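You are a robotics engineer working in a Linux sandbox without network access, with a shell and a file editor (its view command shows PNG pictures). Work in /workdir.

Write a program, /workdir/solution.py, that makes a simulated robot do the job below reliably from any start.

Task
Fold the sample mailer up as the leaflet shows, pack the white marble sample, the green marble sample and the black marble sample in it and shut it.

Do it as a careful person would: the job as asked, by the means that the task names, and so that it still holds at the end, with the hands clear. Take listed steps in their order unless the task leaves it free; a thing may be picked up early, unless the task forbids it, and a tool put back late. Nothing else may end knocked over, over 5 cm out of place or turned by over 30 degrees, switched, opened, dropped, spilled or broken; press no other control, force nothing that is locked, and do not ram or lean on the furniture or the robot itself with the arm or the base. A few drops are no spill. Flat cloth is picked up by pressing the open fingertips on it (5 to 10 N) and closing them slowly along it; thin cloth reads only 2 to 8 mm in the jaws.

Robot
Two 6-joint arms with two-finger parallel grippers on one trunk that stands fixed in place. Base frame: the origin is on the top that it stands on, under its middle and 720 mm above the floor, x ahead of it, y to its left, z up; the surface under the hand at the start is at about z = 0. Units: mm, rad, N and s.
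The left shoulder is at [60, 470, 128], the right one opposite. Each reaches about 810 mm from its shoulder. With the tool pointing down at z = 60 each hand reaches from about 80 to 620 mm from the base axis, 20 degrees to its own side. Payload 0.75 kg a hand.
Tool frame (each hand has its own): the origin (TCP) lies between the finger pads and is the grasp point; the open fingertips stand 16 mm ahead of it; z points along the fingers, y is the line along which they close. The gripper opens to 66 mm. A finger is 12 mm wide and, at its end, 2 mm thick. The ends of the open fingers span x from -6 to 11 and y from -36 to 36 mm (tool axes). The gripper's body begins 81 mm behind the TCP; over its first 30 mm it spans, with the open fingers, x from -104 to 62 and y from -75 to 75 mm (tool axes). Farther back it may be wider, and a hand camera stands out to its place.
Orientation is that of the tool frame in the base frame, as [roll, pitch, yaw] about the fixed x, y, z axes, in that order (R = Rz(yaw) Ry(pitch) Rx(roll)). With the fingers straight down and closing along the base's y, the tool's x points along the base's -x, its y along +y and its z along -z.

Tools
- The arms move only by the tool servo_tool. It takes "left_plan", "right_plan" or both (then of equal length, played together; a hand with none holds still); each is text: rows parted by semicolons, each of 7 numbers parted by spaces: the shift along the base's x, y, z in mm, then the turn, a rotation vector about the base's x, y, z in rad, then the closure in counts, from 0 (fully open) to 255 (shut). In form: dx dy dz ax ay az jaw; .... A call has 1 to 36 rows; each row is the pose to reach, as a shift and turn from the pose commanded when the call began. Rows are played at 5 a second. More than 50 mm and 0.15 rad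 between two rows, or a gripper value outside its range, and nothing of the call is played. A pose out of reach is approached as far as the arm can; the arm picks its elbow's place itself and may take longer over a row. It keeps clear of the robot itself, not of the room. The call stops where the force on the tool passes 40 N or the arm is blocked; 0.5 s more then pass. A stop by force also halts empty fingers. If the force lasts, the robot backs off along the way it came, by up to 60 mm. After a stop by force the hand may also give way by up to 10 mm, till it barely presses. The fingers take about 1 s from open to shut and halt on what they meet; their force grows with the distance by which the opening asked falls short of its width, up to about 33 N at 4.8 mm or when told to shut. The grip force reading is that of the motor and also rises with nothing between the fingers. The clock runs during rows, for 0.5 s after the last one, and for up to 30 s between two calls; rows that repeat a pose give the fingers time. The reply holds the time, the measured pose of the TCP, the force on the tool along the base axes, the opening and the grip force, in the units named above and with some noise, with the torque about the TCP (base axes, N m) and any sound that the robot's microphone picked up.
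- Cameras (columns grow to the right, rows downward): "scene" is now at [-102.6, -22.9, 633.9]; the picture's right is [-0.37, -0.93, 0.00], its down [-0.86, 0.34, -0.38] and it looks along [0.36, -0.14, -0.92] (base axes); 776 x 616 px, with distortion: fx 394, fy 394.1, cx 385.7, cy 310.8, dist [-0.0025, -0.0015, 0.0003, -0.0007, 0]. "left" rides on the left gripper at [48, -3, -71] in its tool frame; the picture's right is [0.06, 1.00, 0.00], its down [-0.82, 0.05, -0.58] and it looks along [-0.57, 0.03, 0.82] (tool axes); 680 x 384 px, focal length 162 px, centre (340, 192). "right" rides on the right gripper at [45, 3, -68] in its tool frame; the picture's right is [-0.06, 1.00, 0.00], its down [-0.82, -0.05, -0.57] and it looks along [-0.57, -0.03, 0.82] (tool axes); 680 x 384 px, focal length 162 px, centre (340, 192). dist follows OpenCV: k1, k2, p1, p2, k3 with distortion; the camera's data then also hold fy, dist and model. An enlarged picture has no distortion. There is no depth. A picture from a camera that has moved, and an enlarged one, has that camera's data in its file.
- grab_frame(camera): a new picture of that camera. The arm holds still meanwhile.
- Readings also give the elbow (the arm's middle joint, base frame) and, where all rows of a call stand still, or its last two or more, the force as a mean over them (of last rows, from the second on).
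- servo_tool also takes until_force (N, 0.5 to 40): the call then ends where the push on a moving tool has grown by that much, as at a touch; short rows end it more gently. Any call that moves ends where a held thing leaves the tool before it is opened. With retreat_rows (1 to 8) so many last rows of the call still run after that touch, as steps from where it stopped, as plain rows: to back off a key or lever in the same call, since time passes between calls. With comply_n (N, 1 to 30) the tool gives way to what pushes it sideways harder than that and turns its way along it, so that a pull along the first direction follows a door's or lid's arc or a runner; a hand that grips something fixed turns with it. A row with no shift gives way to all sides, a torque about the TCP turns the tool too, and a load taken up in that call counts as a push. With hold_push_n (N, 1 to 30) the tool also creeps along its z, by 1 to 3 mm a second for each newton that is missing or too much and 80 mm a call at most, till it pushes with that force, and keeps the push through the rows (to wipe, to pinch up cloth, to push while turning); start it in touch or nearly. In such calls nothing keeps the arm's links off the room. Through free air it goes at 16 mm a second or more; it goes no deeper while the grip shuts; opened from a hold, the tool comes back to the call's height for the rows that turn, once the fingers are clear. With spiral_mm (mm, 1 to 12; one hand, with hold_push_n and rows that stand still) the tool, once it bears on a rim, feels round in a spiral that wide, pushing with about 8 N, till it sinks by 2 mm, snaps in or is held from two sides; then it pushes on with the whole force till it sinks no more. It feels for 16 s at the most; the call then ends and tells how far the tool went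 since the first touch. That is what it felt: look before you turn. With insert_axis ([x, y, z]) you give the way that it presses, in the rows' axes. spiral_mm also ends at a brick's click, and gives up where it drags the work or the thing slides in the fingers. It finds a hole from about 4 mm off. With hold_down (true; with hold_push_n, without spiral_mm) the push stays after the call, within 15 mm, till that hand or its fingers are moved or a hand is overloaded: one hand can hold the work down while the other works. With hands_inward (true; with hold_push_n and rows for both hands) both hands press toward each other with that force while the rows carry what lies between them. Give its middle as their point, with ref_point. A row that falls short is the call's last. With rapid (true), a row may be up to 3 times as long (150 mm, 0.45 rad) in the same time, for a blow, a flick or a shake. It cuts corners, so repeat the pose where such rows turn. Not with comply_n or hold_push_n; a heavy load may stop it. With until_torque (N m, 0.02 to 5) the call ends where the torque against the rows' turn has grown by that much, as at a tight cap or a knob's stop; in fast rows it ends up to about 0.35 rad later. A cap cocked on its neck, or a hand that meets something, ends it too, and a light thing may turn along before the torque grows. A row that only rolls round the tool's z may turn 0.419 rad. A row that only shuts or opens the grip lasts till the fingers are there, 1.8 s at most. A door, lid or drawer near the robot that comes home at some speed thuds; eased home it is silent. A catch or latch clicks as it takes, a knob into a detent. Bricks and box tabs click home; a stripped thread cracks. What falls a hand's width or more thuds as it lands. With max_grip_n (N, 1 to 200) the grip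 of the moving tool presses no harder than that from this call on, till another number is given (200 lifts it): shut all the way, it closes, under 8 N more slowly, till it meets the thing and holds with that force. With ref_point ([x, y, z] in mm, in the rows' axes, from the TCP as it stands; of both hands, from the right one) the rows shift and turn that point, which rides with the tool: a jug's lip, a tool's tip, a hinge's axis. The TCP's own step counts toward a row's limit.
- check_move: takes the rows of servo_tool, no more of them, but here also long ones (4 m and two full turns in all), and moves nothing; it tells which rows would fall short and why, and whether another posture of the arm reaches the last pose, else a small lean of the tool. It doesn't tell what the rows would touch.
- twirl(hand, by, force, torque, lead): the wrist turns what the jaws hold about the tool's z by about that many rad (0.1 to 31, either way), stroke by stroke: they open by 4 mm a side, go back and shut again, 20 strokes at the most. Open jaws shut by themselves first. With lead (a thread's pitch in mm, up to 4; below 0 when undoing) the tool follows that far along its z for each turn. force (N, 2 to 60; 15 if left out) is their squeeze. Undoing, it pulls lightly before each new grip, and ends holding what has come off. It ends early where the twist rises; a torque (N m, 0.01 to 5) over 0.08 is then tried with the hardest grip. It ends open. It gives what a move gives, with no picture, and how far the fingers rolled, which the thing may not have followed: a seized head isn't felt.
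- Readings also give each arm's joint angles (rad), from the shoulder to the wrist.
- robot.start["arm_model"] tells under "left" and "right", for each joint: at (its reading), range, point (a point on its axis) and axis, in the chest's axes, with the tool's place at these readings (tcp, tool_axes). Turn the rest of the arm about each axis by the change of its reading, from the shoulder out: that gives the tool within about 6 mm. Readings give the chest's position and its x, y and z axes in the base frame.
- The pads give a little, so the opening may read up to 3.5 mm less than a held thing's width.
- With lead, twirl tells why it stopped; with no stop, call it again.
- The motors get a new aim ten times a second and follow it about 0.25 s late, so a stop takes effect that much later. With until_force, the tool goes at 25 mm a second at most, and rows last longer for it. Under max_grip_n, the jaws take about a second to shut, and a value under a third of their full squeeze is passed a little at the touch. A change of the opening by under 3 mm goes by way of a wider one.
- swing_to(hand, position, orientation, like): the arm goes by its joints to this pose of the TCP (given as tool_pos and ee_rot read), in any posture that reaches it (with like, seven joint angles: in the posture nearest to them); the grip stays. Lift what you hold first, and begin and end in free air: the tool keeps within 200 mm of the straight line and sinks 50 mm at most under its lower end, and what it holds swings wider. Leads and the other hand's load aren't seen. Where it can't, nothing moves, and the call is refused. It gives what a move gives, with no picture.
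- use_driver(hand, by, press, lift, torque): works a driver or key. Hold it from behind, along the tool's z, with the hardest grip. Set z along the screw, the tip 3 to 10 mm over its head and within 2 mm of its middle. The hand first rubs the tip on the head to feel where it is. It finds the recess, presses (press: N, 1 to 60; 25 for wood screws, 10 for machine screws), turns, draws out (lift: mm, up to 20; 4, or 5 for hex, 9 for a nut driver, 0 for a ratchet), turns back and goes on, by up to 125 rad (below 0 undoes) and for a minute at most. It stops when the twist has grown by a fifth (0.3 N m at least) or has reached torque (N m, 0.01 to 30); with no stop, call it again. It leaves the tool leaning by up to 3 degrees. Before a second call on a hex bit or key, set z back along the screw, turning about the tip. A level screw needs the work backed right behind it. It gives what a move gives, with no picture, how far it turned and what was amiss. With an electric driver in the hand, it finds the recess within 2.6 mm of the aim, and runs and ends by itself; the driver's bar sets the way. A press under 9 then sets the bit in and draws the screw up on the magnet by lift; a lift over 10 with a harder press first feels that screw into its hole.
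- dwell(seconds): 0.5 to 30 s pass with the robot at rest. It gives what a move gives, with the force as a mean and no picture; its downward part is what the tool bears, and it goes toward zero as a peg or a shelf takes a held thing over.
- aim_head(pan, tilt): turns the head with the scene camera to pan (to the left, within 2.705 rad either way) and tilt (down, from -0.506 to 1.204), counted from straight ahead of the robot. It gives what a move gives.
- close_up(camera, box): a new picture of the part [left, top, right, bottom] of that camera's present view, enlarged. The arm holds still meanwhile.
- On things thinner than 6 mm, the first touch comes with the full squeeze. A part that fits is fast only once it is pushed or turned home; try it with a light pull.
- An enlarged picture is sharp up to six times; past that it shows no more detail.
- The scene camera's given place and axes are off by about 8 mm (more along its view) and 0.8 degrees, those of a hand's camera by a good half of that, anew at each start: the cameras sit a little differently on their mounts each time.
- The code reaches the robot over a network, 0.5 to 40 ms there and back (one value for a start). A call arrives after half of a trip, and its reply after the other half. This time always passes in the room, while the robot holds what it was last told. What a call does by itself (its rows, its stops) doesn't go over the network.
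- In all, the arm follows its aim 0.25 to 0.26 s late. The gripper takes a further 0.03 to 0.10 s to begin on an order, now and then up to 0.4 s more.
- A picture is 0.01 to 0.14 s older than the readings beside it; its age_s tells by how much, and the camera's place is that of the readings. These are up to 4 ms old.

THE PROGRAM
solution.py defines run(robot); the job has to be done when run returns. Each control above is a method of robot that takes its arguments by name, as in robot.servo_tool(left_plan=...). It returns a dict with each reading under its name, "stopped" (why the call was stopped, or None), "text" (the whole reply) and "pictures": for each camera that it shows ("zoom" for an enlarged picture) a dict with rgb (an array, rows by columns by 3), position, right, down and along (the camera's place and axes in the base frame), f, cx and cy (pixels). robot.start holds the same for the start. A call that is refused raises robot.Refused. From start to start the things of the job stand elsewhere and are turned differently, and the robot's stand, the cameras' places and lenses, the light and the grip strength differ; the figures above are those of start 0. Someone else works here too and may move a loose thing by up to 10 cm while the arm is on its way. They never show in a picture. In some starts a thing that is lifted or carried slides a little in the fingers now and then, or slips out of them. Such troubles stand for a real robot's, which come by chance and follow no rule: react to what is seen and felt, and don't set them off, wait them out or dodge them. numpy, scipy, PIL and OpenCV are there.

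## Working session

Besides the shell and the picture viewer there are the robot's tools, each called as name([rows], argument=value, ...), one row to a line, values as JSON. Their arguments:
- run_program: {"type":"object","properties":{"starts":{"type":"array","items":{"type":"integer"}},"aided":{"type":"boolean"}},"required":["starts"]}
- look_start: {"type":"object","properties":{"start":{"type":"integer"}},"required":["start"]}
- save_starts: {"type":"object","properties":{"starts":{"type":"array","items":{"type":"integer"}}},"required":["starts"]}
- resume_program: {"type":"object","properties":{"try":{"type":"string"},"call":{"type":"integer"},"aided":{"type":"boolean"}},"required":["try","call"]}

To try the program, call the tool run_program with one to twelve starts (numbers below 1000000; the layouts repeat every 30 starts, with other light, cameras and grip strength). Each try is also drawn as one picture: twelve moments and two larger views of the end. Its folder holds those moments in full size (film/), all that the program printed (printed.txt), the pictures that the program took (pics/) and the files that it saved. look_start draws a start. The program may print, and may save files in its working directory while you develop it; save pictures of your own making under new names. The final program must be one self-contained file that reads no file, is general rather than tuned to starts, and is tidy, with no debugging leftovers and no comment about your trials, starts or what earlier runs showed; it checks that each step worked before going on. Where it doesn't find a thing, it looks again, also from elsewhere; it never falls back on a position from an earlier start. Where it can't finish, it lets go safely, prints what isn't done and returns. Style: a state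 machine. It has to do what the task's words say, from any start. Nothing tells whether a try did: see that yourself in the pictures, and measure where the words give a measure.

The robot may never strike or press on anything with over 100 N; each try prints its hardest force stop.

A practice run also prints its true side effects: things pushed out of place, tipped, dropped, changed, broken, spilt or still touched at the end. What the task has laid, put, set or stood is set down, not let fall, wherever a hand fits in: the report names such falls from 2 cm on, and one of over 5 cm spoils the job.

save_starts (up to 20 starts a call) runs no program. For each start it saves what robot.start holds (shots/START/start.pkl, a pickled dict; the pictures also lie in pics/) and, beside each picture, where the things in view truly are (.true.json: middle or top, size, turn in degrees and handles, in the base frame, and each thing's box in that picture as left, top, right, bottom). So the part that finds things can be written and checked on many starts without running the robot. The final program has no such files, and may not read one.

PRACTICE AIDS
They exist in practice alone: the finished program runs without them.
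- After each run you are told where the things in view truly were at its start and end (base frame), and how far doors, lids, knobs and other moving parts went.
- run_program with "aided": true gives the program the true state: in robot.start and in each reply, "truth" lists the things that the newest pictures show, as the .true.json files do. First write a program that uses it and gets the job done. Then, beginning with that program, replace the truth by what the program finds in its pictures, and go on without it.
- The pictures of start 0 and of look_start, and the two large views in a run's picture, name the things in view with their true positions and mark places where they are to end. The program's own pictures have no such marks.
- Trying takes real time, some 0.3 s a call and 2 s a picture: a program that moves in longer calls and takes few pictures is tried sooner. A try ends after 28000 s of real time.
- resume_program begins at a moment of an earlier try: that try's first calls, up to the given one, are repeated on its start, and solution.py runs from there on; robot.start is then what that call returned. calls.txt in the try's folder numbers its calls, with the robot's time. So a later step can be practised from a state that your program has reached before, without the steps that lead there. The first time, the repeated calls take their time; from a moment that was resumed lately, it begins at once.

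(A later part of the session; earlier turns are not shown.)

```bash
cd /workdir; cat dev/x_prep.py dev/x_fold.py
```

```text
class Job: pass
HOME={'left':Pose((230,400,200),DOWN),'right':Pose((280,-420,230),DOWN)}
def side_axes(hand,lean,toward,roll):
    return leaning(lean,toward,roll) if hand=='left' else leaning(lean,-toward,180-roll)
def zoomed(j,F,pts,pad=12):
    px=j.scene.pixels(F.world(pts)); lo,hi=px.min(0)-pad,px.max(0)+pad; c=(lo+hi)/2; half=max((hi-lo)[0]/2,(hi-lo)[1]/2*776/616); hh=half*616/776
    c=np.clip(c,[half,hh],[775-half,615-hh])
    p=j.body.call('close_up',camera='scene',box=[int(c[0]-half),int(c[1]-hh),int(c[0]+half),int(c[1]+hh)])['pictures']['zoom']
    return View(p,j.scene.at,j.scene.axes)
GRIPS=[(u,s*v,0) for u,v in [(0,182),(0,117),(-30,55),(30,55),(85,60),(-85,60),(150,50),(195,50),(178,100),(250,40),(85,112),(-85,112)] for s in (1,-1)]
def reach_ok(a,P):
    d=P[...,:2]-a.points[0][:2]; r=np.linalg.norm(d,axis=-1); t=np.clip((-a.points[0][:2]*d).sum(-1)/r**2,0,1)
    return (r>230)&(r<570)&(np.linalg.norm(a.points[0][:2]+t[...,None]*d,axis=-1)>105)&(np.linalg.norm(P[...,:2],axis=-1)>135)
def drag(j,goal):
    b=j.body; B=j.box; d=vec(goal.x-B.x,goal.y-B.y,wrap(goal.yaw-B.yaw)); way=[B.moved(d*k) for k in np.linspace(0,1,5)]
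    P=np.array([F.world(GRIPS) for F in way]); ok={h:np.flatnonzero(reach_ok(b.arms[h],P).all(0)) for h in HANDS}
    pairs=[((P[:,l,1]-P[:,r,1]).min(),l,r) for l in ok['left'] for r in ok['right']]; pairs=[p for p in pairs if p[0]>190]
    if pairs and abs(d[2])>1: _,l,r=min(pairs,key=lambda p:abs(p[0]-260)); G={'left':l,'right':r}
    else: G={'right':min(ok['right'],key=lambda k:norm(vec(*GRIPS[k])-[40,0,0]))}
    log('grips',{h:GRIPS[k] for h,k in G.items()})
    b.travel(height=60,**{h:Pose(P[0,k]+[0,0,12],DOWN,SHUT) for h,k in G.items()})
    t=b.touch_down(*G); n=1+int(max(norm(P[-1,k]-P[0,k]) for k in G.values())/35)
    for i in range(1,n+1):
        if not b.bear(9,**{h:B.moved(d*i/n).world(GRIPS[k]) for h,k in G.items()}): break
        log(' '.join('%s%s'%(h[0],b.arms[h].force) for h in G))
    b.move(**{h:Pose(b.arms[h].goal.at) for h in G})
    for h in G: b.arms[h].bias[:]=0
    b.travel(height=60,**{h:HOME[h] for h in G})
def prep(robot):
    j=Job(); b=j.body=Body(robot)
    for h in HANDS: b.swing(h,HOME[h].at,DOWN)
    b.call('aim_head',pan=0,tilt=1.1); j.scene=View(b.picture('scene')); j.box=tbox()
    S=sorted([t for t in Body.truth if t['name']=='marble sample'],key=lambda t:t['centre'][0])
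    for t,spot in zip(S,[(30,270),(90,270),(150,275)]):
        R=rot_z(wrap(t['yaw']+45,180)-45)@DOWN; P=vec(*t['centre'][:2],0); R2=rot_z(-90)@DOWN
        b.travel(left=Pose(P+[0,0,50],R,OPEN)); b.move(step=12,left=[Pose(P+[0,0,3])])
        b.move(left=Pose(gap=0),linger=3)
        b.travel(height=60,left=Pose((*spot,30),R2)); b.move(step=12,left=Pose((*spot,2))); b.move(left=Pose(gap=50),linger=3); b.move(left=Pose((*spot,80)))
    b.travel(left=HOME['left'])
    goal=Frame(180,-20,40)
    drag(j,Frame(90,-110,j.box.yaw))
    for it in range(3):
        b.picture('scene'); B=j.box=tbox(); log('box',B.x,B.y,B.yaw)
        if norm(B.origin-goal.origin)<10 and abs(B.yaw-goal.yaw)<4: break
        drag(j,goal)
    v=zoomed(j,j.box,np.c_[OUTLINE,0*OUTLINE[:,0]],20); v,j.box,n=level_camera(v,j.box,(40,22,12,6,3,2,2))
    log('scene',n,v.at-j.scene.at,np.degrees(turn_of(v.axes@j.scene.axes.T)),j.box.x,j.box.y,j.box.yaw); j.scene=View(j.scene.picture,v.at,v.axes)
    for h in HANDS:
        a=b.arms[h]; Ss=[]; s=SIDE[h]
        for (x,y,z),lean,toward,roll in CAL:
            b.move(**{h:b.route(h,Frame(j.box.x,j.box.y),Pose((x,s*y,z),side_axes(h,lean,toward,roll),OPEN),0)},step=45,turn_step=7,linger=1)
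            p=b.picture(h); guess=hand_view(a,p); v,n=place_camera(guess,j.box)
            if n>70: Ss.append(sighting(a,View(p),v)); m=calibrate(a,Ss); a.goal=Pose(a.at,a.axes,OPEN)
        log(h,len(Ss),m,a.joint_error*1e3,a.shift,a.mount[:3],a.mount[3:]*1e3)
        b.travel(height=90,**{h:HOME[h]})
    mark(j,'cal'); return j
CAL=[((40,110,90),0,-90,-90),((30,20,70),5,-90,-10),((-20,30,70),40,-90,0),((110,60,70),35,-150,30),((60,30,90),30,-90,-90),
     ((10,20,70),35,-30,-130),((70,20,70),40,-90,-180),((110,10,90),10,0,-150),((50,130,60),40,-90,-30)]
UP=vec(0,0,1)
def hold(j,h,P,axes,gap=SHUT,force=14,z=CARD,over=70):
    b=j.body; a=b.arms[h]; P=vec(*P,z+gap/2*abs(axes[2,1]))
    b.travel(j.box,over,**{h:Pose(P+[0,0,12],axes,gap)}); b.move(j.box,step=5,**{h:Pose(P+[0,0,3])})
    ok=b.touch_down(h,force=6); a.bias[:]=0
    b.move(linger=1,**{h:Pose(a.at,push=(0,0,-force))}); show(b,h,'hold',j.box); return ok
def finger(at,axes,gap):
    """Pose centre that puts the lower finger's inner corner at the point."""
    y=axes[:,1]*np.sign(axes[2,1]); return np.asarray(at,float)+gap/2*y
ABBR={'fw':'front','bw':'back','l':'lid','tf':'tuck'}
for h in HANDS: ABBR.update({h[0]+k:h+' '+v for k,v in dict(fe='front ear',be='back ear',lw='wing',ow='outer',wt='top',iw='inner').items()})
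def relook(j,tag='',half=170,at=(20,0,40),guess=None):
    d=snap(j,tag,half,at); v=_rich(pickle.load(open('z%03d.pkl'%Body.n,'rb'))[0])
    if not hasattr(j,'ang'): j.ang=dict.fromkeys(NAMES[1:],0.)
    j.ang.update({ABBR[k]:x for k,x in d.items()}); T=tbox()
    F=Frame(T.x-11.2,T.y+5.4,T.yaw+.4) if T else guess or j.box
    m,n=track_flat(v,Mailer(F,j.ang))
    j.box=m.frame if n>50 and norm(m.frame.origin-F.origin)<(3 if T else 20) else F
    log('   box %.1f %.1f %.1f n=%d (fit-truth %s %.1f)'%(j.box.x,j.box.y,j.box.yaw,n,(m.frame.origin-F.origin)[:2],m.frame.yaw-F.yaw)); return d
def slide_to(j,goal):
    for it in range(3):
        if norm(j.box.origin-goal.origin)<8 and abs(j.box.yaw-goal.yaw)<3: break
        drag(j,goal); relook(j,'slid',220,(60,0,0),goal)
class Crease:
    def __init__(s,at,toward):
        s.at,s.toward,s.inward=vec(*at,CARD/2),toward,vec(cos(toward),sin(toward),0)
    def out(s,t): return -s.inward*cos(t)+UP*sin(t)
    def on(s,t): return s.inward*sin(t)+UP*cos(t)
    def point(s,r,t,off=0): return s.at+r*s.out(t)-off*s.on(t)
class Worker:
    """One hand's lower fingertip on arcs about a crease, while the other hand holds the blank."""
    def __init__(s,j,h,c,R,gap=OPEN,brace=.5):
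        s.j,s.h,s.c,s.R,s.gap,s.dz,s.brace=j,h,c,R,gap,0,brace; s.a=j.body.arms[h]; s.o=j.body.arms[OTHER[h]]
    def pose(s,r,t,n=0,x=0,off=0): return Pose(finger(s.c.point(r,t,off),s.R,s.gap)+s.dz*UP,s.R,s.gap,push=-n*s.c.out(t)+x*s.c.on(t))
    def go(s,seq,**k):
        j=s.j; P={s.h:[s.pose(*p) for p in seq]}
        if s.brace and s.o.goal.push[2]<0: P[OTHER[s.h]]=[Pose(j.box.local(s.o.goal.at),push=s.o.goal.push[2]*UP-s.brace*p.push*vec(1,1,0)) for p in P[s.h]]
        return j.body.move(j.box,**P,**k)
    def tip(s):
        p=s.j.box.local(s.a.at)-finger(np.zeros(3),s.R,s.gap)-s.dz*UP-s.c.at; x=-p@s.c.inward
        return np.hypot(x,p[2]),np.degrees(np.arctan2(p[2],x))
    def tell(s,tag): log(tag,'r %.1f t %.1f'%s.tip(),'F',s.a.force@s.j.box.axes,'hold',s.o.force@s.j.box.axes,s.j.box.local(s.o.at))
    def land(s,r,over=60):
        b=s.j.body; b.travel(s.j.box,over,**{s.h:s.pose(r,0,off=-14)}); b.move(s.j.box,step=5,**{s.h:s.pose(r,0,off=-2)})
        b.touch_down(s.h,force=5); s.a.bias[:]=0; s.dz+=s.a.at[2]-s.pose(r,0).at[2]
    def pry(s,L,N,T,upto=32):
        s.go([(L+10,0,0,-4),(L,0,2,-4),(L,0,N,-4),(L,0,N,-2)],step=3,linger=1); s.tell('edge')
        s.go([(L,t,N,T*min(t/14,1)) for t in np.linspace(0,upto,1+int(upto/2.5))[1:]],step=4); s.tell('pried')
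        s.go([(L,upto),(L+10,upto),(L+12,8),(L+10,0,0,-3)],step=8)
    def scoop(s,L,r,upto,T=2):
        s.go([(L+5,0,0,-3),(L-7,0,2,-2)],step=4); s.tell('under')
        s.go([(np.interp(t,(0,40),(L-7,r)),t,2*max(0,1-t/60),T*min(t/14,1)*np.interp(t,(30,60),(1,.4))) for t in np.linspace(0,upto,1+int(upto/6))[1:]],step=6); s.tell('raised')
def unhold(j,h,up=25):
    b=j.body; a=b.arms[h]; b.move(**{h:[Pose(a.goal.at),Pose(a.goal.at+[0,0,6]),Pose(a.goal.at+[0,0,10]-up*vec(*a.axes[:2,2],0)/max(norm(a.axes[:2,2]),.2))]})
def note(*a): log(*a)
def expect(j,**k):
    if not hasattr(j,'mailer'): j.mailer=Mailer(j.box)
    j.mailer=Mailer(j.box,j.mailer.angles).bent({ABBR[n]:v for n,v in k.items()})
def home(j,*hs,over=120): j.body.travel(height=over,**{h:HOME[h] for h in hs})
def sideways(h,L,T=0): return side_axes(h,L,-90,0)@rot_y(-T)
def carry(j,goal,v=182):
    b=j.body
    for it in range(3):
        B=j.box; d=vec(goal.x-B.x,goal.y-B.y,wrap(goal.yaw-B.yaw))
        if norm(d[:2])<8 and abs(d[2])<3: break
        b.travel(B,90,**{h:Pose((-15,SIDE[h]*v,14),sideways(h,10),SHUT) for h in HANDS}); b.touch_down(*HANDS)
        n=1+int((norm(d[:2])+abs(d[2])*3)/35)
        for i in range(1,n+1):
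            F=B.moved(d*i/n); P={}; j.box=F; expect(j)
            for h in HANDS:
                a=b.arms[h]; way=vec(*(F.world((-15,SIDE[h]*v,0))-a.goal.at)[:2],0); push=9*(SLIDING_FRICTION*way/max(norm(way),3)-UP)
                P[h]=[Pose(vec(*a.goal.at[:2],a.at[2])+k*way,B.moved(d*(i-1+k)/n).axes@sideways(h,10),push=push) for k in (.2,1)]
            b.move(step=12,**P)
        b.move(**{h:[Pose(b.arms[h].goal.at),Pose(b.arms[h].goal.at+[0,0,20])] for h in HANDS})
        for h in HANDS: b.arms[h].bias[:]=0
        j.box=goal; expect(j); relook(j,'carried',200,(20,0,40),goal)
def ear(j,h,end,top):
    b=j.body; s=SIDE[h]; key=h[0]+('be' if end>0 else 'fe')
    R=lambda f:side_axes(h,50,np.interp(f,(0,60),(-98,-86)),0) if end>0 else side_axes(h,48,-98,165)
    def P(f,x=0):
        d,n=vec(-end*sin(f),s*cos(f),0),vec(end*cos(f),s*sin(f),0); r=np.interp(f,(90,140),(43,32 if end>0 else 40))
        return Pose(vec(end*WALL_U,s*EAR_V,18)+r*d+(3.5+4*abs(cos(f)))*n,R(f),SHUT,push=-x*n)
    f0=-20 if end>0 else -30; first=P(f0); first.at[0]+=end*17; out=Pose(first.at+[0,35*s,0],first.axes,SHUT)
    b.travel(j.box,70,**{h:out}); b.move(j.box,step=12,**{h:first}); expect(j,**{key:top})
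    b.move(j.box,step=10,**{h:[P(f,1) for f in np.linspace(f0,top,14)]}); show(b,h,'ear',j.box)
    b.call('dwell',seconds=5); snap(j,'ear held',130,(0,0,30))
    b.move(j.box,step=12,**{h:[P(f) for f in np.linspace(top,60,6)[1:]]+[Pose(P(60).at+[0,45*s,30])]}); expect(j,**{key:85})
def wall_axes(o): return side_axes(o,16,-90,90)
def wall_at(o): return vec(-WALL_U,SIDE[o]*48,34)
def grip_front(j,o,fw=80):
    b=j.body; P=wall_at(o); R=wall_axes(o); Q=P-[42*cos(fw),0,0]
    b.travel(j.box,90,**{o:Pose(Q-R[:,2]*50,R,40)}); b.move(j.box,step=12,**{o:Pose(Q)}); b.move(j.box,step=3,**{o:[Pose(P,gap=12),Pose(gap=0)]},linger=3); show(b,o,'grip',j.box); expect(j,fw=90)
def press(j,o,f=12):
    b=j.body; b.move(linger=1,**{o:Pose(vec(*b.arms[o].goal.at[:2],b.arms[o].at[2]),push=(0,0,-f))}); show(b,o,'press',j.box)
def ungrip(j,o):
    b=j.body; a=b.arms[o]; b.move(**{o:[Pose(a.goal.at),Pose(gap=36)]},linger=2); b.move(**{o:Pose(a.goal.at-55*a.goal.axes[:,2])})
def flap(j,h,tilt=6):
    b=j.body; s=SIDE[h]; o=OTHER[h]; U=-30
    c=Crease((U,s*WALL_V),-90*s); w=Worker(j,h,c,sideways(h,56),brace=0); L=EDGE_V-WALL_V
    b.travel(j.box,60,**{h:w.pose(L+14,4)})
    P,R=j.box.local(b.arms[o].goal.at),j.box.axes.T@b.arms[o].goal.axes; piv=vec(0,-s*WALL_V,0); T=rot_x(s*tilt)
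    b.move(j.box,turn_step=2,linger=1,**{o:Pose(piv+T@(P-piv),T@R)}); show(b,o,'tilt',j.box); snap(j,'tilted',130,(0,s*120,30))
    w.go([(L-13,4)],step=8); w.tell('under')
    b.move(j.box,turn_step=3,**{o:Pose(P,R)}); press(j,o); snap(j,'down',130,(0,s*120,30))
    w.go([(L-15,t,0,1) for t in np.linspace(4,88,12)[1:]],step=10); w.tell('raised'); expect(j,**{h[0]+'ow':80}); b.call('dwell',seconds=3); d=snap(j,'',130,(0,s*90,30)); assert d.get(h[0]+'ow',90)>50
    w.go([(L-16,t) for t in (70,55,40)]+[(L+20,30)],step=14); expect(j,**{h[0]+'ow':38}); snap(j,'',130,(0,s*90,30)); mark(j,h+'up')
def roll(j,h):
    b=j.body; s=SIDE[h]; U=-15; o=OTHER[h]
    def B(v,z,L,gap,x=(0,0)):
        return Pose((U,s*(v+gap/2*cos(L)),z-gap/2*sin(L)),side_axes(h,L,-90,180),gap,push=(0,s*x[0],x[1]))
    arc=lambda t,r:(WALL_V+r*cos(t)+3*sin(t),1.5+r*sin(t)-3*cos(t))
    b.travel(j.box,70,**{h:B(235,70,20,0)})
    b.move(j.box,step=14,**{h:[B(*arc(15,140),20,0),B(*arc(18,120),20,0)]+[B(*arc(t,r),22,g) for t,r,g in ((35,115,0),(50,110,20),(65,106,45),(80,106,66),(90,106,66))]}); expect(j,**{h[0]+'ow':90}); snap(j,'upright',110,(0,s*70,50))
    def R(psi):
        v0=np.interp(psi,(0,90),(WALL_V,WALL_V-7)); r=np.interp(psi,(0,90,180),(47,41,44)); off=np.interp(psi,(0,90,180),(3,1.5,1.5))
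        v,z=v0-r*sin(psi)+off*cos(psi),59.5+r*cos(psi)+off*sin(psi); L=np.interp(psi,(90,150,180),(22,8,2))
        return B(v,z,L,min(66,(np.interp(psi,(120,170),(94,90))-v)/cos(L)),(-2*cos(psi)*(psi<90),-2*sin(psi)*(psi<130)))
    for a0,a1 in ((0,25),(25,65),(65,100),(100,135),(135,165)):
        b.move(j.box,step=8,**{h:[R(p) for p in np.linspace(a0,a1,5)[1:]]}); expect(j,**{h[0]+'wt':min(a1,90),h[0]+'iw':max(a1-90,0)}); show(b,h,a1,j.box); snap(j,'roll',110,(0,s*70,50))
    b.move(j.box,step=4,**{h:R(180)}); b.move(linger=2,**{h:Pose(gap=0)}); show(b,h,'pinch',j.box); snap(j,'pinched',110,(0,s*70,50))
    b.move(linger=2,**{h:Pose(gap=46)}); P=j.box.local(b.arms[h].goal.at); b.move(j.box,**{h:[Pose(P+[0,0,70]),Pose(P+[0,s*120,70])]}); snap(j,'free',110,(0,s*70,50))
def hold_base(j,o):
    R=side_axes(o,16,-90,180); j.body.travel(j.box,85,**{o:Pose((-13,SIDE[o]*190,85),R,SHUT)}); hold(j,o,(-13,SIDE[o]*25),R,force=14,over=85)
def leave_base(j,o):
    s=SIDE[o]; P=j.box.local(j.body.arms[o].goal.at); j.body.move(j.box,**{o:[Pose(P),Pose(P+[0,0,15]),Pose(P+[0,s*25,45]),Pose(P+[0,s*55,75]),Pose(P+[0,s*190,80])]})
def grip_tuck(j,o,bw=73,to=91):
    b=j.body; back=Crease((WALL_U,SIDE[o]*48),180); r=TUCK_U-WALL_U+22
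    def P(x,gap,dv=0): return Pose(back.point(r,x)+[0,SIDE[o]*dv,0],side_axes(o,25,np.interp(x,(73,90),(-70,-90)),np.interp(x,(73,90),(70,90))),gap)
    b.travel(j.box,150,**{o:P(bw+3,60,110)}); b.move(j.box,step=15,**{o:P(bw+3,60)}); b.move(j.box,step=8,**{o:[P(84,20),P(to,0)]},linger=3); expect(j,bw=to); show(b,o,'tuck',j.box)
def ungrip_front(j,o):
    b=j.body; P=wall_at(o); b.move(j.box,step=2,**{o:[Pose(P),Pose(P+[1.5,0,0])]+[Pose(gap=g) for g in (6,10,15,22,36)]},linger=1); a=b.arms[o]; b.move(**{o:Pose(a.goal.at-55*a.goal.axes[:,2])})
def seat(j,h):
    b=j.body; s=SIDE[h]; R=side_axes(h,12,-90,180)
    b.travel(j.box,90,**{h:Pose((-15,s*84,72),R,SHUT)}); b.move(j.box,step=4,**{h:Pose((-15,s*84,64))}); b.touch_down(h,force=6); b.arms[h].bias[:]=0; press(j,h,12); snap(j,'seated',110,(0,s*70,50))
    b.move(j.box,**{h:[Pose((-15,s*84,85)),Pose((-15,s*200,85))]}); snap(j,'free',110,(0,s*70,50))
```

```bash
cd /workdir; cat dev/x_lid.py
```

```text
def stand_back(j,h,bw=73):
    b=j.body; s=SIDE[h]; R=side_axes(h,60,-90,90); P=lambda u,v:Pose((u+2,s*v,122),R,SHUT); u0=WALL_U+122/np.tan(np.radians(bw))
    b.travel(j.box,122,**{h:P(u0+16,170)}); b.move(j.box,step=14,**{h:P(u0+16,108)}); b.move(j.box,step=8,**{h:P(WALL_U-4,108)},linger=1); expect(j,bw=88); show(b,h,'stand',j.box); snap(j,'stood',130,(30,0,60))
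    b.move(j.box,step=3,**{h:P(WALL_U+22,108)}); b.move(j.box,**{h:P(WALL_U+24,190)}); expect(j,bw=85); snap(j,'left',130,(30,0,60))
def roll2(j,h):
    b=j.body; s=SIDE[h]; U=-15; o=OTHER[h]
    def B(v,z,L,gap,x=(0,0)):
        return Pose((U,s*(v+gap/2*cos(L)),z-gap/2*sin(L)),side_axes(h,L,-90,180),gap,push=(0,s*x[0],x[1]))
    arc=lambda t,r:(WALL_V+r*cos(t)+3*sin(t),1.5+r*sin(t)-3*cos(t))
    b.travel(j.box,70,**{h:B(235,70,20,0)})
    b.move(j.box,step=14,**{h:[B(*arc(15,140),20,0),B(*arc(18,120),20,0)]+[B(*arc(t,r),22,g) for t,r,g in ((35,115,0),(50,110,20),(65,106,45),(80,106,66),(90,106,66))]}); expect(j,**{h[0]+'ow':90}); snap(j,'upright',110,(0,s*70,50))
    def R(psi):
        v0=np.interp(psi,(0,90),(WALL_V,WALL_V-7)); r=np.interp(psi,(0,90,180),(47,41,42)); off=np.interp(psi,(0,90,180),(3,1.5,1.5))
        v,z=v0-r*sin(psi)+off*cos(psi),59.5+r*cos(psi)+off*sin(psi); L=np.interp(psi,(90,150,160),(22,4,0))
        return B(v,z,L,min(66,(np.interp(psi,(120,160),(96,94))-v)/cos(L)),(-2*cos(psi)*(psi<90),-2*sin(psi)*(psi<130)))
    for a0,a1 in ((0,65),(65,135),(135,160)):
        b.move(j.box,step=8,**{h:[R(p) for p in np.linspace(a0,a1,8)[1:]]}); expect(j,**{h[0]+'wt':min(a1,90),h[0]+'iw':max(a1-90,0)}); show(b,h,a1,j.box); snap(j,'roll',110,(0,s*70,50))
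    expect(j,**{h[0]+'iw':90}); return lock(j,h)
def lock(j,h):
    b=j.body; s=SIDE[h]; b.heard=''
    def P(z,gap,f=0): return Pose((-15,s*85,z),side_axes(h,0,-90,180),gap,push=(0,0,-f))
    for grip in (7,7,20,7):
        b.move(j.box,step=2,linger=6,options=dict(max_grip_n=grip),**{h:P(21,0)}); show(b,h,'light',j.box); snap(j,'',90,(0,s*70,30))
        b.move(j.box,step=2,linger=1,**{h:[P(19,0,6),P(16,0,10)]}); show(b,h,'down',j.box); snap(j,'',90,(0,s*70,30))
        b.move(j.box,linger=3,**{h:P(18,20)})
        if 'click' in b.heard: break
    b.move(j.box,linger=1,options=dict(max_grip_n=200),**{h:P(18,32)}); b.move(j.box,**{h:P(80,32)}); snap(j,'free',110,(0,s*70,50)); return 'click' in b.heard
def pack(j):
    b=j.body; h='left'; R=leaning(10,0,90); b.picture('scene') ; S=sorted([t for t in Body.truth if t['name']=='marble sample'],key=lambda t:-t['centre'][0]) if Body.truth else [dict(centre=c,yaw=90) for c in ((150,275),(90,270),(30,270))]
    log([(t['centre'],t['yaw']) for t in S])
    for k,(t,v) in enumerate(zip(S,(-27,27,0))):
        F=Frame(*t['centre'][:2],wrap(t['yaw']+90,180)-90); F.origin+=[-6,3,0]*np.array(Body.truth is not None)*0
        b.travel(F,90,left=Pose((0,0,45),R,56)); b.move(F,step=12,left=Pose((1,0,5))); b.move(left=Pose(gap=0),linger=4); show(b,h,'got',F)
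        b.travel(j.box,100,left=Pose((6,v,85),R)); b.move(j.box,step=14,left=Pose((6,v,14))); b.settle(h); b.move(j.box,step=3,linger=1,left=Pose((6,v,7))); show(b,h,'set',j.box)
        b.move(left=Pose(gap=41),linger=3); b.move(j.box,step=14,left=Pose((6,v,28)))
        if k==1:
            b.move(j.box,linger=3,left=Pose((6,0,28),gap=0)); b.move(j.box,step=8,left=[Pose((6,0,8))]+[Pose(gap=g) for g in (15,25,35,45,52,58)],linger=2); b.move(j.box,left=Pose(gap=50),linger=1)
        b.move(j.box,left=Pose((0,v*(k!=1),90))); snap(j,'packed',100,(0,0,30)); log([(t['centre'],t['yaw']) for t in Body.truth or [] if t['name']=='marble sample'])
def hold_side(j,o):
    b=j.body; s=SIDE[o]; R=side_axes(o,22,0,90); P=vec(-25,s*85,38)
    b.travel(j.box,100,**{o:Pose(P-45*R[:,2],R,32)}); b.move(j.box,step=12,**{o:Pose(P)}); b.move(linger=4,**{o:Pose(gap=0)}); press(j,o,8)
def tuck(j,h,top=105):
    b=j.body; s=SIDE[h]
    def P(t,gap,v=55):
        c=Crease((WALL_U+np.interp(t,(0,15,60),(10,-6,0)),s*v),180); c.at[2]=169
        return Pose(c.point(26,90+t),rot_y(-t)@side_axes(h,80,-90,90),gap)
    b.travel(j.box,190,**{h:P(0,50,140)}); b.move(j.box,step=15,**{h:P(0,50)}); b.move(linger=4,**{h:Pose(gap=0)}); show(b,h,'tuck',j.box)
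    for t0,t1 in ((0,20),(20,50),(50,top)):
        b.move(j.box,step=6,**{h:[P(t,0) for t in np.linspace(t0,t1,6)[1:]]}); expect(j,tf=t1); snap(j,t1,130,(30,0,120))
    b.call('dwell',seconds=4); b.move(j.box,**{h:[P(t,0) for t in np.linspace(top,66,4)[1:]]}); expect(j,tf=66); b.move(linger=3,**{h:Pose(gap=24)}); b.move(j.box,**{h:P(66,24,150)}); snap(j,'free',130,(30,0,120))
def wing(j,h,last=13):
    b=j.body; s=SIDE[h]; R=side_axes(h,60,-90,90); key=h[0]+'lw'
    def P(u,v,gap=OPEN): return Pose((u+gap/2,s*v,108),R,gap)
    def A(w): return P(np.interp(w,(30,90,140),(44,52,58))-40*sin(w)+2*cos(w),WING_V+40*cos(w)+3*sin(w))
    b.travel(j.box,115,**{h:P(88,165)}); b.move(j.box,step=14,**{h:P(88,114)})
    for way,w in (([P(45,114)],15),([A(35)],35),([A(x) for x in (50,65,80,95)],95),([A(x) for x in (110,125,135)],135)):
        b.move(j.box,step=8,**{h:way}); expect(j,**{key:w}); snap(j,w,130,(30,0,100))
    b.move(j.box,step=3,linger=2,**{h:Pose((66-last,s*48,108),R,last).__class__((65-last/2,s*48,108),R,last)}); expect(j,**{key:160}); show(b,h,'pinch',j.box); b.call('dwell',seconds=5); snap(j,'held',130,(30,0,100))
    b.move(j.box,step=4,linger=2,**{h:P(10,48)}); b.move(j.box,step=14,**{h:P(10,150)}); expect(j,**{key:92}); snap(j,'free',130,(30,0,100))
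def fork(lam,t,lean,r2,v=0,h='left'):
    e=lambda a:vec(-sin(a),0,cos(a)); n=lambda a:vec(cos(a),0,sin(a))
    C=vec(WALL_U,v,59.5)+109.6*e(lam); z=vec(sin(lean),0,-cos(lean)); y=vec(cos(lean),0,sin(lean))
    f2=C+r2*e(lam+t)+1.5*n(lam+t); return f2,y,z,C,e(lam),n(lam)
def shut(j,h='left'):
    b=j.body; s=SIDE[h]
    def P(lam,t,r2=26,gap=None,f=0):
        lean=np.interp(lam,(32,75),(0,25)); f2,y,z,C,e,n=fork(lam,t,lean,r2,s*40)
        if gap is None: gap=(C+1.5*n-f2)@n/(y@n)
        return Pose(f2+gap/2*y,rot_y(-lean)@side_axes(h,20,-90,-90),gap)
    first=P(-4,50,gap=50); b.travel(j.box,215,**{h:Pose(first.at+[0,0,20],first.axes,50)})
    for way in ([(-4,50,26,50),(0,75,26,44),(4,100,26,36),(8,115,26,30)],[(16,115),(24,115)],[(32,115),(40,115)],[(48,115),(56,115,24)],[(64,115,22),(75,115,20)]):
        b.move(j.box,step=7,**{h:[P(*p) for p in way]}); expect(j,l=way[-1][0],tf=way[-1][1]); show(b,h,way[-1],j.box); snap(j,'',130,(0,0,90))
    g=b.arms[h].goal; R=side_axes(h,20,-90,-90); tip=j.box.local(g.at)+g.gap/2*vec(cos(25),0,sin(25))
    b.move(j.box,step=5,**{h:Pose(tip-[33,0,0],R,OPEN)}); snap(j,'',130,(0,0,60))
    b.move(j.box,step=5,**{h:[Pose((-28-33,s*40,66),push=(0,0,-3)),Pose((-28-33,s*40,60),push=(0,0,-8))]}); expect(j,l=90,tf=90); show(b,h,'down',j.box); b.call('dwell',seconds=5); snap(j,'down',130,(0,0,60))
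    b.move(j.box,step=4,**{h:Pose((-28-33,s*40,85))}); b.move(j.box,**{h:Pose((-28-33,s*60,150))}); snap(j,'free',130,(0,0,60)); home(j,h,over=150); b.call('dwell',seconds=5); snap(j,'end',100,(0,0,40))
def grip_tuck2(j,o,bw,to=89):
    b=j.body; back=Crease((WALL_U,SIDE[o]*48),180); r=TUCK_U-WALL_U+22
    def P(x,gap,dv=0,f=0): return Pose(back.point(r,x)+[0,SIDE[o]*dv,0],rot_y(90-x)@side_axes(o,30,-90,90),gap,push=-f*back.out(x))
    b.travel(j.box,150,**{o:P(bw,60,110)}); b.move(j.box,step=15,**{o:P(bw,60)}); b.move(j.box,**{o:[P(bw,g) for g in (45,30,20,10,0)]},linger=3)
    b.move(j.box,step=5,**{o:[P(bw,0,0,6),P(to,0,0,6)]},linger=1); expect(j,bw=to); show(b,o,'tuck',j.box)
def ungrip_tuck(j,o):
    b=j.body; a=b.arms[o]; b.move(**{o:[Pose(a.goal.at)]+[Pose(gap=g) for g in (6,10,15,22,36,50)]},linger=1); b.move(j.box,**{o:Pose(j.box.local(a.goal.at)+[0,SIDE[o]*110,0])})
def lock(j,h):
    b=j.body; s=SIDE[h]; b.heard=''
    def P(z,gap,f=0): return Pose((-15,s*85,z),side_axes(h,0,-90,180),gap,push=(0,0,-f))
    for k in range(3):
        b.move(j.box,step=2,linger=5,options=dict(max_grip_n=18),**{h:P(20,0)}); show(b,h,'medium',j.box); snap(j,'',90,(0,s*70,30))
        b.move(j.box,linger=1,**{h:P(20,16)}); b.move(j.box,linger=4,options=dict(max_grip_n=7),**{h:P(20,0)})
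        b.move(j.box,step=2,linger=1,**{h:[P(19,0,6),P(16,0,10)]}); show(b,h,'down',j.box); snap(j,'',90,(0,s*70,30))
        b.move(j.box,linger=3,**{h:P(18,20)})
        if 'click' in b.heard: break
    b.move(j.box,linger=1,options=dict(max_grip_n=200),**{h:P(18,32)}); b.move(j.box,**{h:P(80,32)}); snap(j,'free',110,(0,s*70,50)); return 'click' in b.heard
def pack(j):
    b=j.body; h='left'; R=leaning(14,0,90); b.picture('scene') ; S=sorted([t for t in Body.truth if t['name']=='marble sample'],key=lambda t:-t['centre'][0]) if Body.truth else [dict(centre=c,yaw=90) for c in ((150,275),(90,270),(30,270))]
    for k,(t,v) in enumerate(zip(S,(-27,27,0))):
        F=Frame(t['centre'][0]-12,t['centre'][1]+5,wrap(t['yaw']+90,180)-90)
        b.travel(F,90,left=Pose((-8,0,40),R,62)); b.move(F,step=8,left=Pose((1,0,6))); show(b,h,'at',F); b.move(left=Pose(gap=0),linger=4); show(b,h,'got',F)
        b.travel(j.box,100,left=Pose((0,v,85),R)); b.move(j.box,step=14,left=Pose((6,v,16))); b.settle(h); b.move(j.box,step=3,linger=1,left=Pose((6,v,8))); show(b,h,'set',j.box)
        b.move(left=Pose(gap=41),linger=3); b.move(j.box,step=14,left=Pose((6,v,28)))
        if k==1:
            b.move(j.box,linger=3,left=Pose((6,0,28),gap=0)); b.move(j.box,step=8,left=[Pose((6,0,9))]+[Pose(gap=g) for g in (15,25,35,45,52,58)],linger=2); b.move(j.box,left=Pose(gap=50),linger=1)
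        b.move(j.box,left=Pose((0,v*(k!=1),90))); snap(j,'packed',100,(0,0,30)); log([(t['centre'],t['yaw']) for t in Body.truth or [] if t['name']=='marble sample'])
LID_AT=59
def wing_pose(h,w,gap,back=0,u=LID_AT):
    R=side_axes(h,30,-90+w,-90); return Pose(vec(u-27*sin(w),SIDE[h]*(WING_V+27*cos(w)),122)-back*R[:,2],R,gap)
def grip_wing(j,h,u=63):
    b=j.body; b.travel(j.box,170,**{h:wing_pose(h,0,44,50,u)}); b.move(j.box,step=12,**{h:wing_pose(h,0,44,0,u)}); b.move(j.box,step=1,linger=3,**{h:wing_pose(h,0,0)}); show(b,h,'wing',j.box)
def tuck(j,h,top=105):
    b=j.body; s=SIDE[h]
    def P(t,gap,v=55):
        c=Crease((LID_AT,s*v),180); c.at[2]=169
        return Pose(c.point(26,90+t),rot_y(-t)@side_axes(h,80,-90,90),gap)
    b.travel(j.box,190,**{h:P(0,50,140)}); b.move(j.box,step=15,**{h:P(0,50)}); b.move(linger=4,**{h:Pose(gap=0)}); show(b,h,'tuck',j.box)
    for t0,t1 in ((0,30),(30,top)):
        b.move(j.box,step=6,**{h:[P(t,0) for t in np.linspace(t0,t1,6)[1:]]}); expect(j,tf=t1); show(b,h,t1,j.box); snap(j,t1,130,(30,0,120))
    b.move(j.box,**{h:[P(t,0) for t in np.linspace(top,60,4)[1:]]}); expect(j,tf=60); b.move(linger=3,**{h:Pose(gap=24)}); b.move(j.box,**{h:P(60,24,150)}); snap(j,'free',130,(30,0,120))
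def wings(j,top=104):
    b=j.body; arc=lambda h,a,c:[wing_pose(h,w,0) for w in np.linspace(a,c,5)[1:]]
    b.move(j.box,**{h:arc(h,0,55) for h in HANDS}); expect(j,llw=55,rlw=55); snap(j,'55',130,(30,0,100))
    for h in HANDS:
        b.move(j.box,**{h:arc(h,55,top)}); expect(j,**{h[0]+'lw':top}); show(b,h,'top',j.box); snap(j,'top',130,(30,0,100)); b.move(j.box,**{h:arc(h,top,55)}); expect(j,**{h[0]+'lw':55})
    b.move(j.box,linger=3,**{h:wing_pose(h,55,24) for h in HANDS}); b.move(j.box,**{h:wing_pose(h,55,24,60) for h in HANDS}); snap(j,'free',130,(30,0,100))
HINGE=vec(56,0,59.5)
def wing_fork(h,lam,a,out=0,lift=0):
    e,n,v=vec(-sin(lam),0,cos(lam)),vec(cos(lam),0,sin(lam)),vec(0,SIDE[h],0)
    f2=HINGE+a*e-31*n+(74+out)*v; f1=HINGE+a*e+2*n+(52+out)*v; y=(f1-f2)/norm(f1-f2)
    z=-cos(62)*(22*n+33*v)/np.hypot(22,33)-sin(62)*e; y=y*SIDE[h]*FORK
    return Pose((f1+f2)/2-lift*z,np.c_[np.cross(y,z),y,z],norm(f1-f2))
FORK=-1
def lid_down(j):
    b=j.body; both=lambda *way:{h:[wing_fork(h,*p) for p in way] for h in HANDS}
    b.travel(j.box,170,**{h:wing_fork(h,-3,80,42,20) for h in HANDS}); b.move(j.box,step=7,**both((-3,80,42),(-3,79,20),(0,77,0))); expect(j,llw=96,rlw=96); snap(j,'forked',130,(30,0,100))
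    for way in ([(8,73),(16,69),(22,67)],[(30,66),(38,66)],[(46,66),(52,66)]):
        b.move(j.box,step=6,**both(*way)); expect(j,l=way[-1][0]); show(b,'left',way[-1],j.box); snap(j,'',130,(0,0,90))
def shut(j,h='left'):
    b=j.body; s=SIDE[h]; o=OTHER[h]
    def P(lam,t,r2=26,more=0):
        lean=np.interp(lam,(32,75),(0,25)); f2,y,z,C,e,n=fork(lam,t,lean,r2,s*40)
        gap=(C+1.5*n-f2)@n/(y@n)+more
        return Pose(f2+gap/2*y,rot_y(-lean)@side_axes(h,20,-90,-90),gap)
    b.move(j.box,**{h:[wing_fork(h,52,70,20,5),wing_fork(h,52,70,30,50)]}); snap(j,'one off',130,(0,0,90))
    first=P(50,45,30,14); b.travel(j.box,160,**{h:Pose(first.at+[0,0,12],first.axes,first.gap)})
    for k,way in enumerate(([(50,45,30,14),(51,65,29,8),(52,85,28,4)],[(52,100,27,2),(53,115,26)],[(58,115,24),(64,115,22)],[(70,115,21),(75,112,20)])):
        b.move(j.box,step=6,**{h:[P(*p) for p in way]}); expect(j,l=way[-1][0],tf=way[-1][1]); show(b,h,way[-1],j.box); snap(j,'',130,(0,0,90))
        if k==1: b.move(j.box,**{o:[wing_fork(o,52,70,20,5),wing_fork(o,52,70,70,50)]})
    g=b.arms[h].goal; R=side_axes(h,20,-90,-90); tip=j.box.local(g.at)+g.gap/2*vec(cos(25),0,sin(25))
    b.move(j.box,step=5,**{h:Pose(tip-[33,0,0],R,OPEN)}); snap(j,'',130,(0,0,60))
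    b.move(j.box,step=5,**{h:[Pose((-28-33,s*40,66),push=(0,0,-3)),Pose((-28-33,s*40,60),push=(0,0,-6))]}); expect(j,l=90,tf=90); show(b,h,'down',j.box); b.call('dwell',seconds=5); snap(j,'down',130,(0,0,60))
    b.move(j.box,step=4,**{h:Pose((-28-33,s*40,85))}); b.move(j.box,**{h:Pose((-28-33,s*60,150))}); snap(j,'free',130,(0,0,60)); home(j,*HANDS,over=150); b.call('dwell',seconds=5); snap(j,'end',100,(0,0,40))
def hold_rim(j,o,f=10):
    b=j.body; s=SIDE[o]; R=side_axes(o,25,-90,-90); P=vec(-5,s*89,62)
    b.travel(j.box,100,**{o:Pose(P+[0,s*12,20],R,40)}); b.move(j.box,step=5,**{o:Pose(P+[0,0,5])}); b.settle(o); ok=b.touch_down(o,force=6); b.arms[o].bias[:]=0; press(j,o,f); return ok
def shut2(j,h,l0,t0=48):
    b=j.body; s=SIDE[h]; o=OTHER[h]; V=s*10; R=side_axes(h,20,-90,-90)
    def P(lam,t,r2=26,more=0):
        lean=np.interp(lam,(32,75),(0,25)); f2,y,z,C,e,n=fork(lam,t,lean,r2,V)
        gap=(C+1.5*n-f2)@n/(y@n)+more
        return Pose(f2+gap/2*y,rot_y(-lean)@R,gap)
    first=P(l0,t0-8,32,16); b.travel(j.box,200,**{h:Pose(first.at+[0,0,12],first.axes,first.gap)})
    for k,way in enumerate(([(l0,t0-8,32,16),(l0+2,65,30,8),(l0+4,85,28,4)],[(l0+6,100,27,2),(l0+8,115,26)],[(48,115,25),(56,115,24)],[(64,115,22),(70,115,21),(75,112,20)])):
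        b.move(j.box,step=6,**{h:[P(*p) for p in way]}); expect(j,l=way[-1][0],tf=way[-1][1]); show(b,h,way[-1],j.box); snap(j,'',130,(0,0,90))
    g=b.arms[h].goal; tip=j.box.local(g.at)+g.gap/2*vec(cos(25),0,sin(25))
    b.move(j.box,step=5,**{h:Pose(tip-[33,0,0],R,OPEN)}); snap(j,'',130,(0,0,60))
    b.move(j.box,step=5,**{h:[Pose((-28-33,V,68),push=(0,0,-3)),Pose((-28-33,V,63),push=(0,0,-6))]}); expect(j,l=90,tf=90); show(b,h,'down',j.box); snap(j,'down',130,(0,0,60)); mark(j,'down'); b.call('dwell',seconds=5)
    b.move(j.box,step=4,**{h:Pose((-28-33,V,85))}); b.move(j.box,**{h:Pose((-28-33,s*60,150))}); snap(j,'free',130,(0,0,60)); unhold(j,o); home(j,*HANDS,over=150); snap(j,'end',100,(0,0,40)); b.call('dwell',seconds=20); snap(j,'end',100,(0,0,40))
```

```bash
cd /workdir; cat dev/e14.py; echo ------; cat dev/e17.py; echo ------; cat dev/e18.py; echo ------; cat dev/e19.py; echo ------; cat dev/e20.py; echo ------; cat dev/e21.py; echo -----; cat dev/dry.py; cat dev/D dev/L dev/mk.sh; ls runs | tail -20
```

```text
def run(robot):
    j=restore(robot,'030','A'); b=j.body; expect(j)
    for k in HANDS: b.swing(k,HOME[k].at,DOWN)
    hold(j,'left',(15,-50),leaning(35,205,0),force=12); c=Crease((-WALL_U,-55),0)
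    w=Worker(j,'right',c,leaning(56,0,0)); w.land(68); w.pry(58.2,10,3); snap(j,'',100,(-50,0,0)); w.scoop(58.2,44,75); expect(j,fw=75); d=snap(j,'',100,(-50,0,0)); assert d.get('fw',90)>55
    w.go([(44,45),(75,35)],step=12); expect(j,fw=35); w.gap=0; w.R=leaning(40,0,0); w.brace=0; w.go([(80,20),(46,20)],step=12); snap(j,'',100,(-50,0,0))
    def back(t0): w.go([(44,t) for t in np.linspace(t0,35,8)],step=12); snap(j,'free',100,(-50,0,0)); b.call('dwell',seconds=5); snap(j,'free 5s',100,(-50,0,0))
    for top,F,wait in ((120,1,0),(145,1,0),(145,1,5),(155,2,0),(158,4,0),(158,4,5),(158,4,15)):
        w.go([(44,t,0,F*(t==top)) for t in np.linspace(40,top,12)],step=12); w.tell(top)
        if wait: b.call('dwell',seconds=wait)
        snap(j,'held %d'%wait,100,(-50,0,0)); back(top)
    w.go([(80,35)]); unhold(j,'left'); home(j,'left','right'); relook(j,'front',200,(60,0,40)); mark(j,'front')
------
def back_wall(j):
    b=j.body; h='left'
    hold(j,'right',(160,-10),leaning(30,60,180),force=12,over=90)
    tuck=Crease((TUCK_U,0),180); back=Crease((WALL_U,0),180)
    w=Worker(j,h,tuck,leaning(56,180)); w.land(61); w.pry(51.1,11,3); w.scoop(51.1,28,30); d=snap(j,'',100,(230,0,0)); assert d.get('tf',40)>15
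    w.gap=0; w.go([(28,28)],step=8,linger=2); w.tell('grip'); t=34
    unhold(j,'right'); hold(j,'right',(-12,-138),leaning(38,90,180),force=12,over=90)
    def P(x):
        f=max(t,min(x,112)); return Pose(back.point(TUCK_U-WALL_U,x)+28*tuck.out(max(f,x)),leaning(90-f,180),0,push=1.5*back.out(x)+back.on(x))
    def to(x0,x): b.move(j.box,step=12,left=[P(y) for y in np.linspace(x0,x,9)[1:]]); expect(j,bw=x,tf=max(t-x,0))
    to(0,120); b.call('dwell',seconds=2); to(120,60)
    b.move(left=Pose(gap=40),linger=2); b.move(left=Pose(b.arms[h].goal.at-45*b.arms[h].goal.axes[:,2])); snap(j,'free',150,(100,0,60)); expect(j,bw=55,tf=0)
    R=leaning(66,180)
    b.move(j.box,left=[Pose((235,0,170),leaning(50,180),0),Pose((225,0,45),R),Pose((110,0,45))])
    Q=lambda x,F=0:Pose(back.point(46,x,2),leaning(np.interp(x,(70,125),(66,30)),180),0,push=F*back.on(x))
    b.move(j.box,step=10,left=[Q(x) for x in (55,70,85,100,115,130)]+[Q(140,3),Q(148,8)],linger=1); expect(j,bw=146); b.call('dwell',seconds=5); snap(j,'held',150,(40,0,60))
    b.move(j.box,step=10,left=[Q(x) for x in (140,125,110,95,80,65)]+[Pose((150,0,50))]); expect(j,bw=84); snap(j,'free',150,(40,0,60))
    unhold(j,'right'); b.move(j.box,left=[Pose((190,0,70)),Pose((170,200,100),leaning(30,180))]); home(j,'left','right'); relook(j,'back',200,(20,0,60)); mark(j,'back')
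def run(robot):
    j=restore(robot,'033','front'); b=j.body; expect(j,fw=86)
    back_wall(j)
    carry(j,Frame(225,0,0)); mark(j,'B')
    for h in HANDS:
        o=OTHER[h]; hold(j,o,(0,-SIDE[h]*165),sideways(o,12),force=10)
        ear(j,h,-1,150); ear(j,h,1,140); unhold(j,o); relook(j,'ears',200,(20,0,40))
    mark(j,'ears')
    for h in HANDS:
        flap(j,h); roll(j,h); home(j,*HANDS); relook(j,'side',200); mark(j,h+'side')
------
def run(robot):
    j=restore(robot,'040','tray'); b=j.body; j.box=Frame(246,-8,3.2); h='left'; s=1; a=b.arms[h]
    def P(z,gap,L=0,f=0): return Pose((-15,85,z),side_axes(h,L,-90,180),gap,push=(0,0,-f))
    b.travel(j.box,100,left=P(75,30)); b.move(j.box,step=12,left=P(18,30)); b.settle(h); show(b,h,'in',j.box); snap(j,'',90,(0,70,30))
    b.move(j.box,left=P(18,0),linger=6,options=dict(max_grip_n=7)); show(b,h,'light',j.box); snap(j,'',90,(0,70,30))
    for z,f in ((17,6),(15,10),(12,12),(9,12)):
        b.move(j.box,step=2,left=P(z,0,0,f),linger=1); show(b,h,'down',j.box); snap(j,'',90,(0,70,30))
    b.move(j.box,left=P(9,0),linger=4,options=dict(max_grip_n=200)); show(b,h,'hard',j.box); snap(j,'',90,(0,70,30))
    b.move(j.box,left=P(9,30),linger=3); b.move(j.box,left=P(80,30)); snap(j,'',90,(0,70,30)); home(j,h); snap(j,'',70,(0,70,30)); mark(j,'t')
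------
def run(robot):
    j=restore(robot,'038','rightup'); b=j.body; expect(j,fw=90,bw=73,lfe=80,rfe=85,lbe=80,rbe=85,row=44)
    ungrip_front(j,'left'); home(j,'left'); d=relook(j,'rel',200); grip_tuck2(j,'left',d.get('bw',73)); relook(j,'pulled',200); ok=roll2(j,'right'); ungrip_tuck(j,'left'); home(j,*HANDS); relook(j,'side',200); mark(j,'rside'); assert ok or Body.truth is None
    grip_front(j,'right',87); flap(j,'left'); ok=roll2(j,'left'); ungrip_front(j,'right'); home(j,*HANDS); relook(j,'side',200); mark(j,'tray'); assert ok or Body.truth is None
    pack(j); home(j,'left'); relook(j,'packed',200); mark(j,'packed')
    hold_side(j,'left'); wing(j,'right',17); ungrip(j,'left'); home(j,*HANDS); relook(j,'wing',200); mark(j,'wing')
    hold_side(j,'right'); tuck(j,'left'); wing(j,'left',13); ungrip(j,'right'); home(j,*HANDS); relook(j,'wings',200); mark(j,'wings')
    shut(j)
------
def run(robot):
    j=restore(robot,'043','tray'); b=j.body; expect(j,fw=88,bw=90,lfe=90,rfe=90,lbe=90,rbe=90,row=90,low=90,lwt=80,rwt=80,liw=100,riw=100)
    pack(j); home(j,'left'); relook(j,'packed',200); mark(j,'packed')
    grip_wing(j,'right'); tuck(j,'left'); grip_wing(j,'left',LID_AT); wings(j); mark(j,'wings')
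    lid_down(j); mark(j,'half'); shut(j)
------
def run(robot):
    j=restore(robot,'044','half'); b=j.body; expect(j,l=30)
    b.move(j.box,**{h:[wing_fork(h,52,70,20,5),wing_fork(h,52,70,70,50)] for h in HANDS}); d=relook(j,'off',130,(0,0,90))
    hold_rim(j,'right'); shut2(j,'left',d.get('l',30))
-----
"""usage: dry.py  -- runs solution.py's run() on a kinematic stand-in and reports limits and clearances."""
import os,sys
os.makedirs('/tmp/dry',exist_ok=True); os.chdir('/tmp/dry')
exec(open('/workdir/solution.py').read())
from scipy.spatial import cKDTree
def cuboid(x,y,z,d=7):
    g=np.stack(np.meshgrid(*[np.linspace(a,b,2+int(abs(b-a)/d)) for a,b in(x,y,z)],indexing='ij'),-1)
    m=np.ones(g.shape[:3],bool); m[1:-1,1:-1,1:-1]=False; return g[m]
BODY=np.vstack([cuboid((-30,30),(-75,75),(-127,-97)),cuboid((30,62),(-20,20),(-125,-87)),cuboid((-104,-30),(-25,25),(-140,-97)),cuboid((-32,32),(-32,32),(-250,-127),12)])
def fingers(gap):
    P=[(x*(6+5*min(s,65)/65),k*(gap/2+y*(2+.5*min(s,65))),-s) for s in np.arange(0,97,4.) for x in(-1,0,1) for y in(0,.33,.66,1) for k in(-1,1)]
    return np.array(P)
def cloud(a): return [a.at+P@a.axes.T for P in (fingers(a.goal.gap),BODY)]
def links(a):
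    q=a.joints; axes,off=np.eye(3),np.zeros(3); pts=[]
    for p,s,x in zip(a.points,a.shafts,q-a.zero):
        pts.append(axes@p+off); st=turn(s*x); off=axes@(p-st@p)+off; axes=axes@st
    return np.linspace(pts[2],pts[4],12)
GRID=np.stack(np.meshgrid(np.arange(-118,278,3.),np.arange(-215,216,3.)),-1).reshape(-1,2); LAB=panel_at(GRID); GRID=np.c_[GRID,np.full(len(GRID),1.5)][LAB>=0]; LAB=LAB[LAB>=0]
class Dry: job=None; quiet=False
def report(b,h,st):
    a=b.arms[h]; F,B=cloud(a); o=b.arms[OTHER[h]]; O=np.vstack(cloud(o)); A=np.vstack([F,B])
    d={'hand':cKDTree(O).query(A)[0].min(),'pole':min(np.linalg.norm(A[:,:2],axis=1).min(),np.linalg.norm(links(a)[:,:2],axis=1).min()-30)-25,'table':B[:,2].min(),
       'arm':cKDTree(links(o)).query(np.vstack([A,links(a)]))[0].min()-35}
    j=Dry.job
    if j is not None and hasattr(j,'mailer'):
        ax,of=j.mailer.placing(); P=np.einsum('nij,nj->ni',ax[LAB],GRID)+of[LAB]; up=P[:,2]>5
        if up.any():
            for nm,C in(('body',B),('fing',F)):
                x=cKDTree(C).query(P[up])[0]
                for k in set(LAB[up][x<12]): d[nm+':'+NAMES[k]]=x[LAB[up]==k].min()-1.5
    for k,v in d.items(): st[k]=min(st.get(k,1e9),v)
    st.setdefault('q',[]).append(a.joints.copy())
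def play(s,rows,options):
    S={h:{} for h in rows}
    for k in range(len(next(iter(rows.values())))):
        for h in rows:
            a=s.arms[h]; p=rows[h][k]; q=a.joints
            for f in(.34,.67,1): q=a.joints_for(a.goal.toward(p,f),q)
            a.joints=q; a.read_at,a.read_axes,_=a.forward(q); a.correct(); a.goal=p; a.gap=p.gap; a.force=-p.push; a.unsure=False
            if norm(a.at-p.at)>1: S[h]['MISS']=norm(a.at-p.at)
        for h in rows: report(s,h,S[h])
    for h,st in S.items():
        Q=np.array(st.pop('q')); a=s.arms[h]; m=np.minimum(Q-a.range[:,0],a.range[:,1]-Q).min(0)
        bad=['j%d lim %.2f'%(i+1,m[i]) for i in range(6) if m[i]<.2]+(['j5 %.2f'%np.abs(Q[:,4]).min()] if np.abs(Q[:,4]).min()<.25 else [])
        bad+=['%s %.0f'%kv for kv in st.items() if kv[1]<(12 if ':' in kv[0] or kv[0]=='table' else 25) or kv[0]=='MISS']
        if bad or not Dry.quiet: print('  ',h[0],(Dry.job.box.local(a.at) if Dry.job else a.at).round(),'q456',Q[-1,3:].round(1),' '.join(bad))
    return True
def swing(s,h,at,axes,like=None):
    a=s.arms[h]; q=vec(np.arctan2(at[1]-a.points[0][1],at[0]-60),0,1.5,0,1.5,0) if like is None else like
    p=Pose(at,axes,a.goal.gap); a.joints=a.joints_for(p,q); a.read_at,a.read_axes,_=a.forward(a.joints); a.correct(); a.goal=p
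Body.picture=lambda s,c:None; Body.play=play; Body.swing=swing; Body.settle=lambda s,*h,**k:None; Body.call=lambda s,*a,**k:{}; Body.touch_down=lambda s,*a,**k:True
_restore=restore
def restore(*a): Dry.job=_restore(*a); return Dry.job
def mark(*a): pass
def show(*a): pass
def snap(j,tag='',*a): return {}
def relook(j,tag='',*a,**k): return {}
def log(*a): pass
def note(*a): print(*a)
Dry.quiet='-v' not in sys.argv
run(None)
#!/bin/bash
python3 /workdir/dev/dry.py | sed 's/fing:[a-z]* [a-z ]*[0-9-]*//g' | grep -E 'j[0-9]|body|hand|pole|arm|MISS|table|Error'
#!/bin/bash
d=$(ls -d /workdir/runs/* | tail -1); echo $d; tail -n ${1:-60} $d/log.txt | sed 's/\[(\([0-9.-]*\), \([0-9.-]*\), 2.0, \([0-9.-]*\), 0)\]/@\1,\2,\3/; s/  */ /g; s/\.0,/,/g' | cut -c1-${2:-200}; tail -n 1 $d/printed.txt | cut -c1-200
#!/bin/bash
cd /workdir/dev; cat "$@" > ../solution.py
026_start29
027_start29
028_start29
029_start29
030_start29
031_start29
032_start29
033_start29
034_start29
035_start29
036_start29
037_start29
038_start29
039_start29
040_start29
041_start29
042_start29
043_start29
044_start29
045_start29
```

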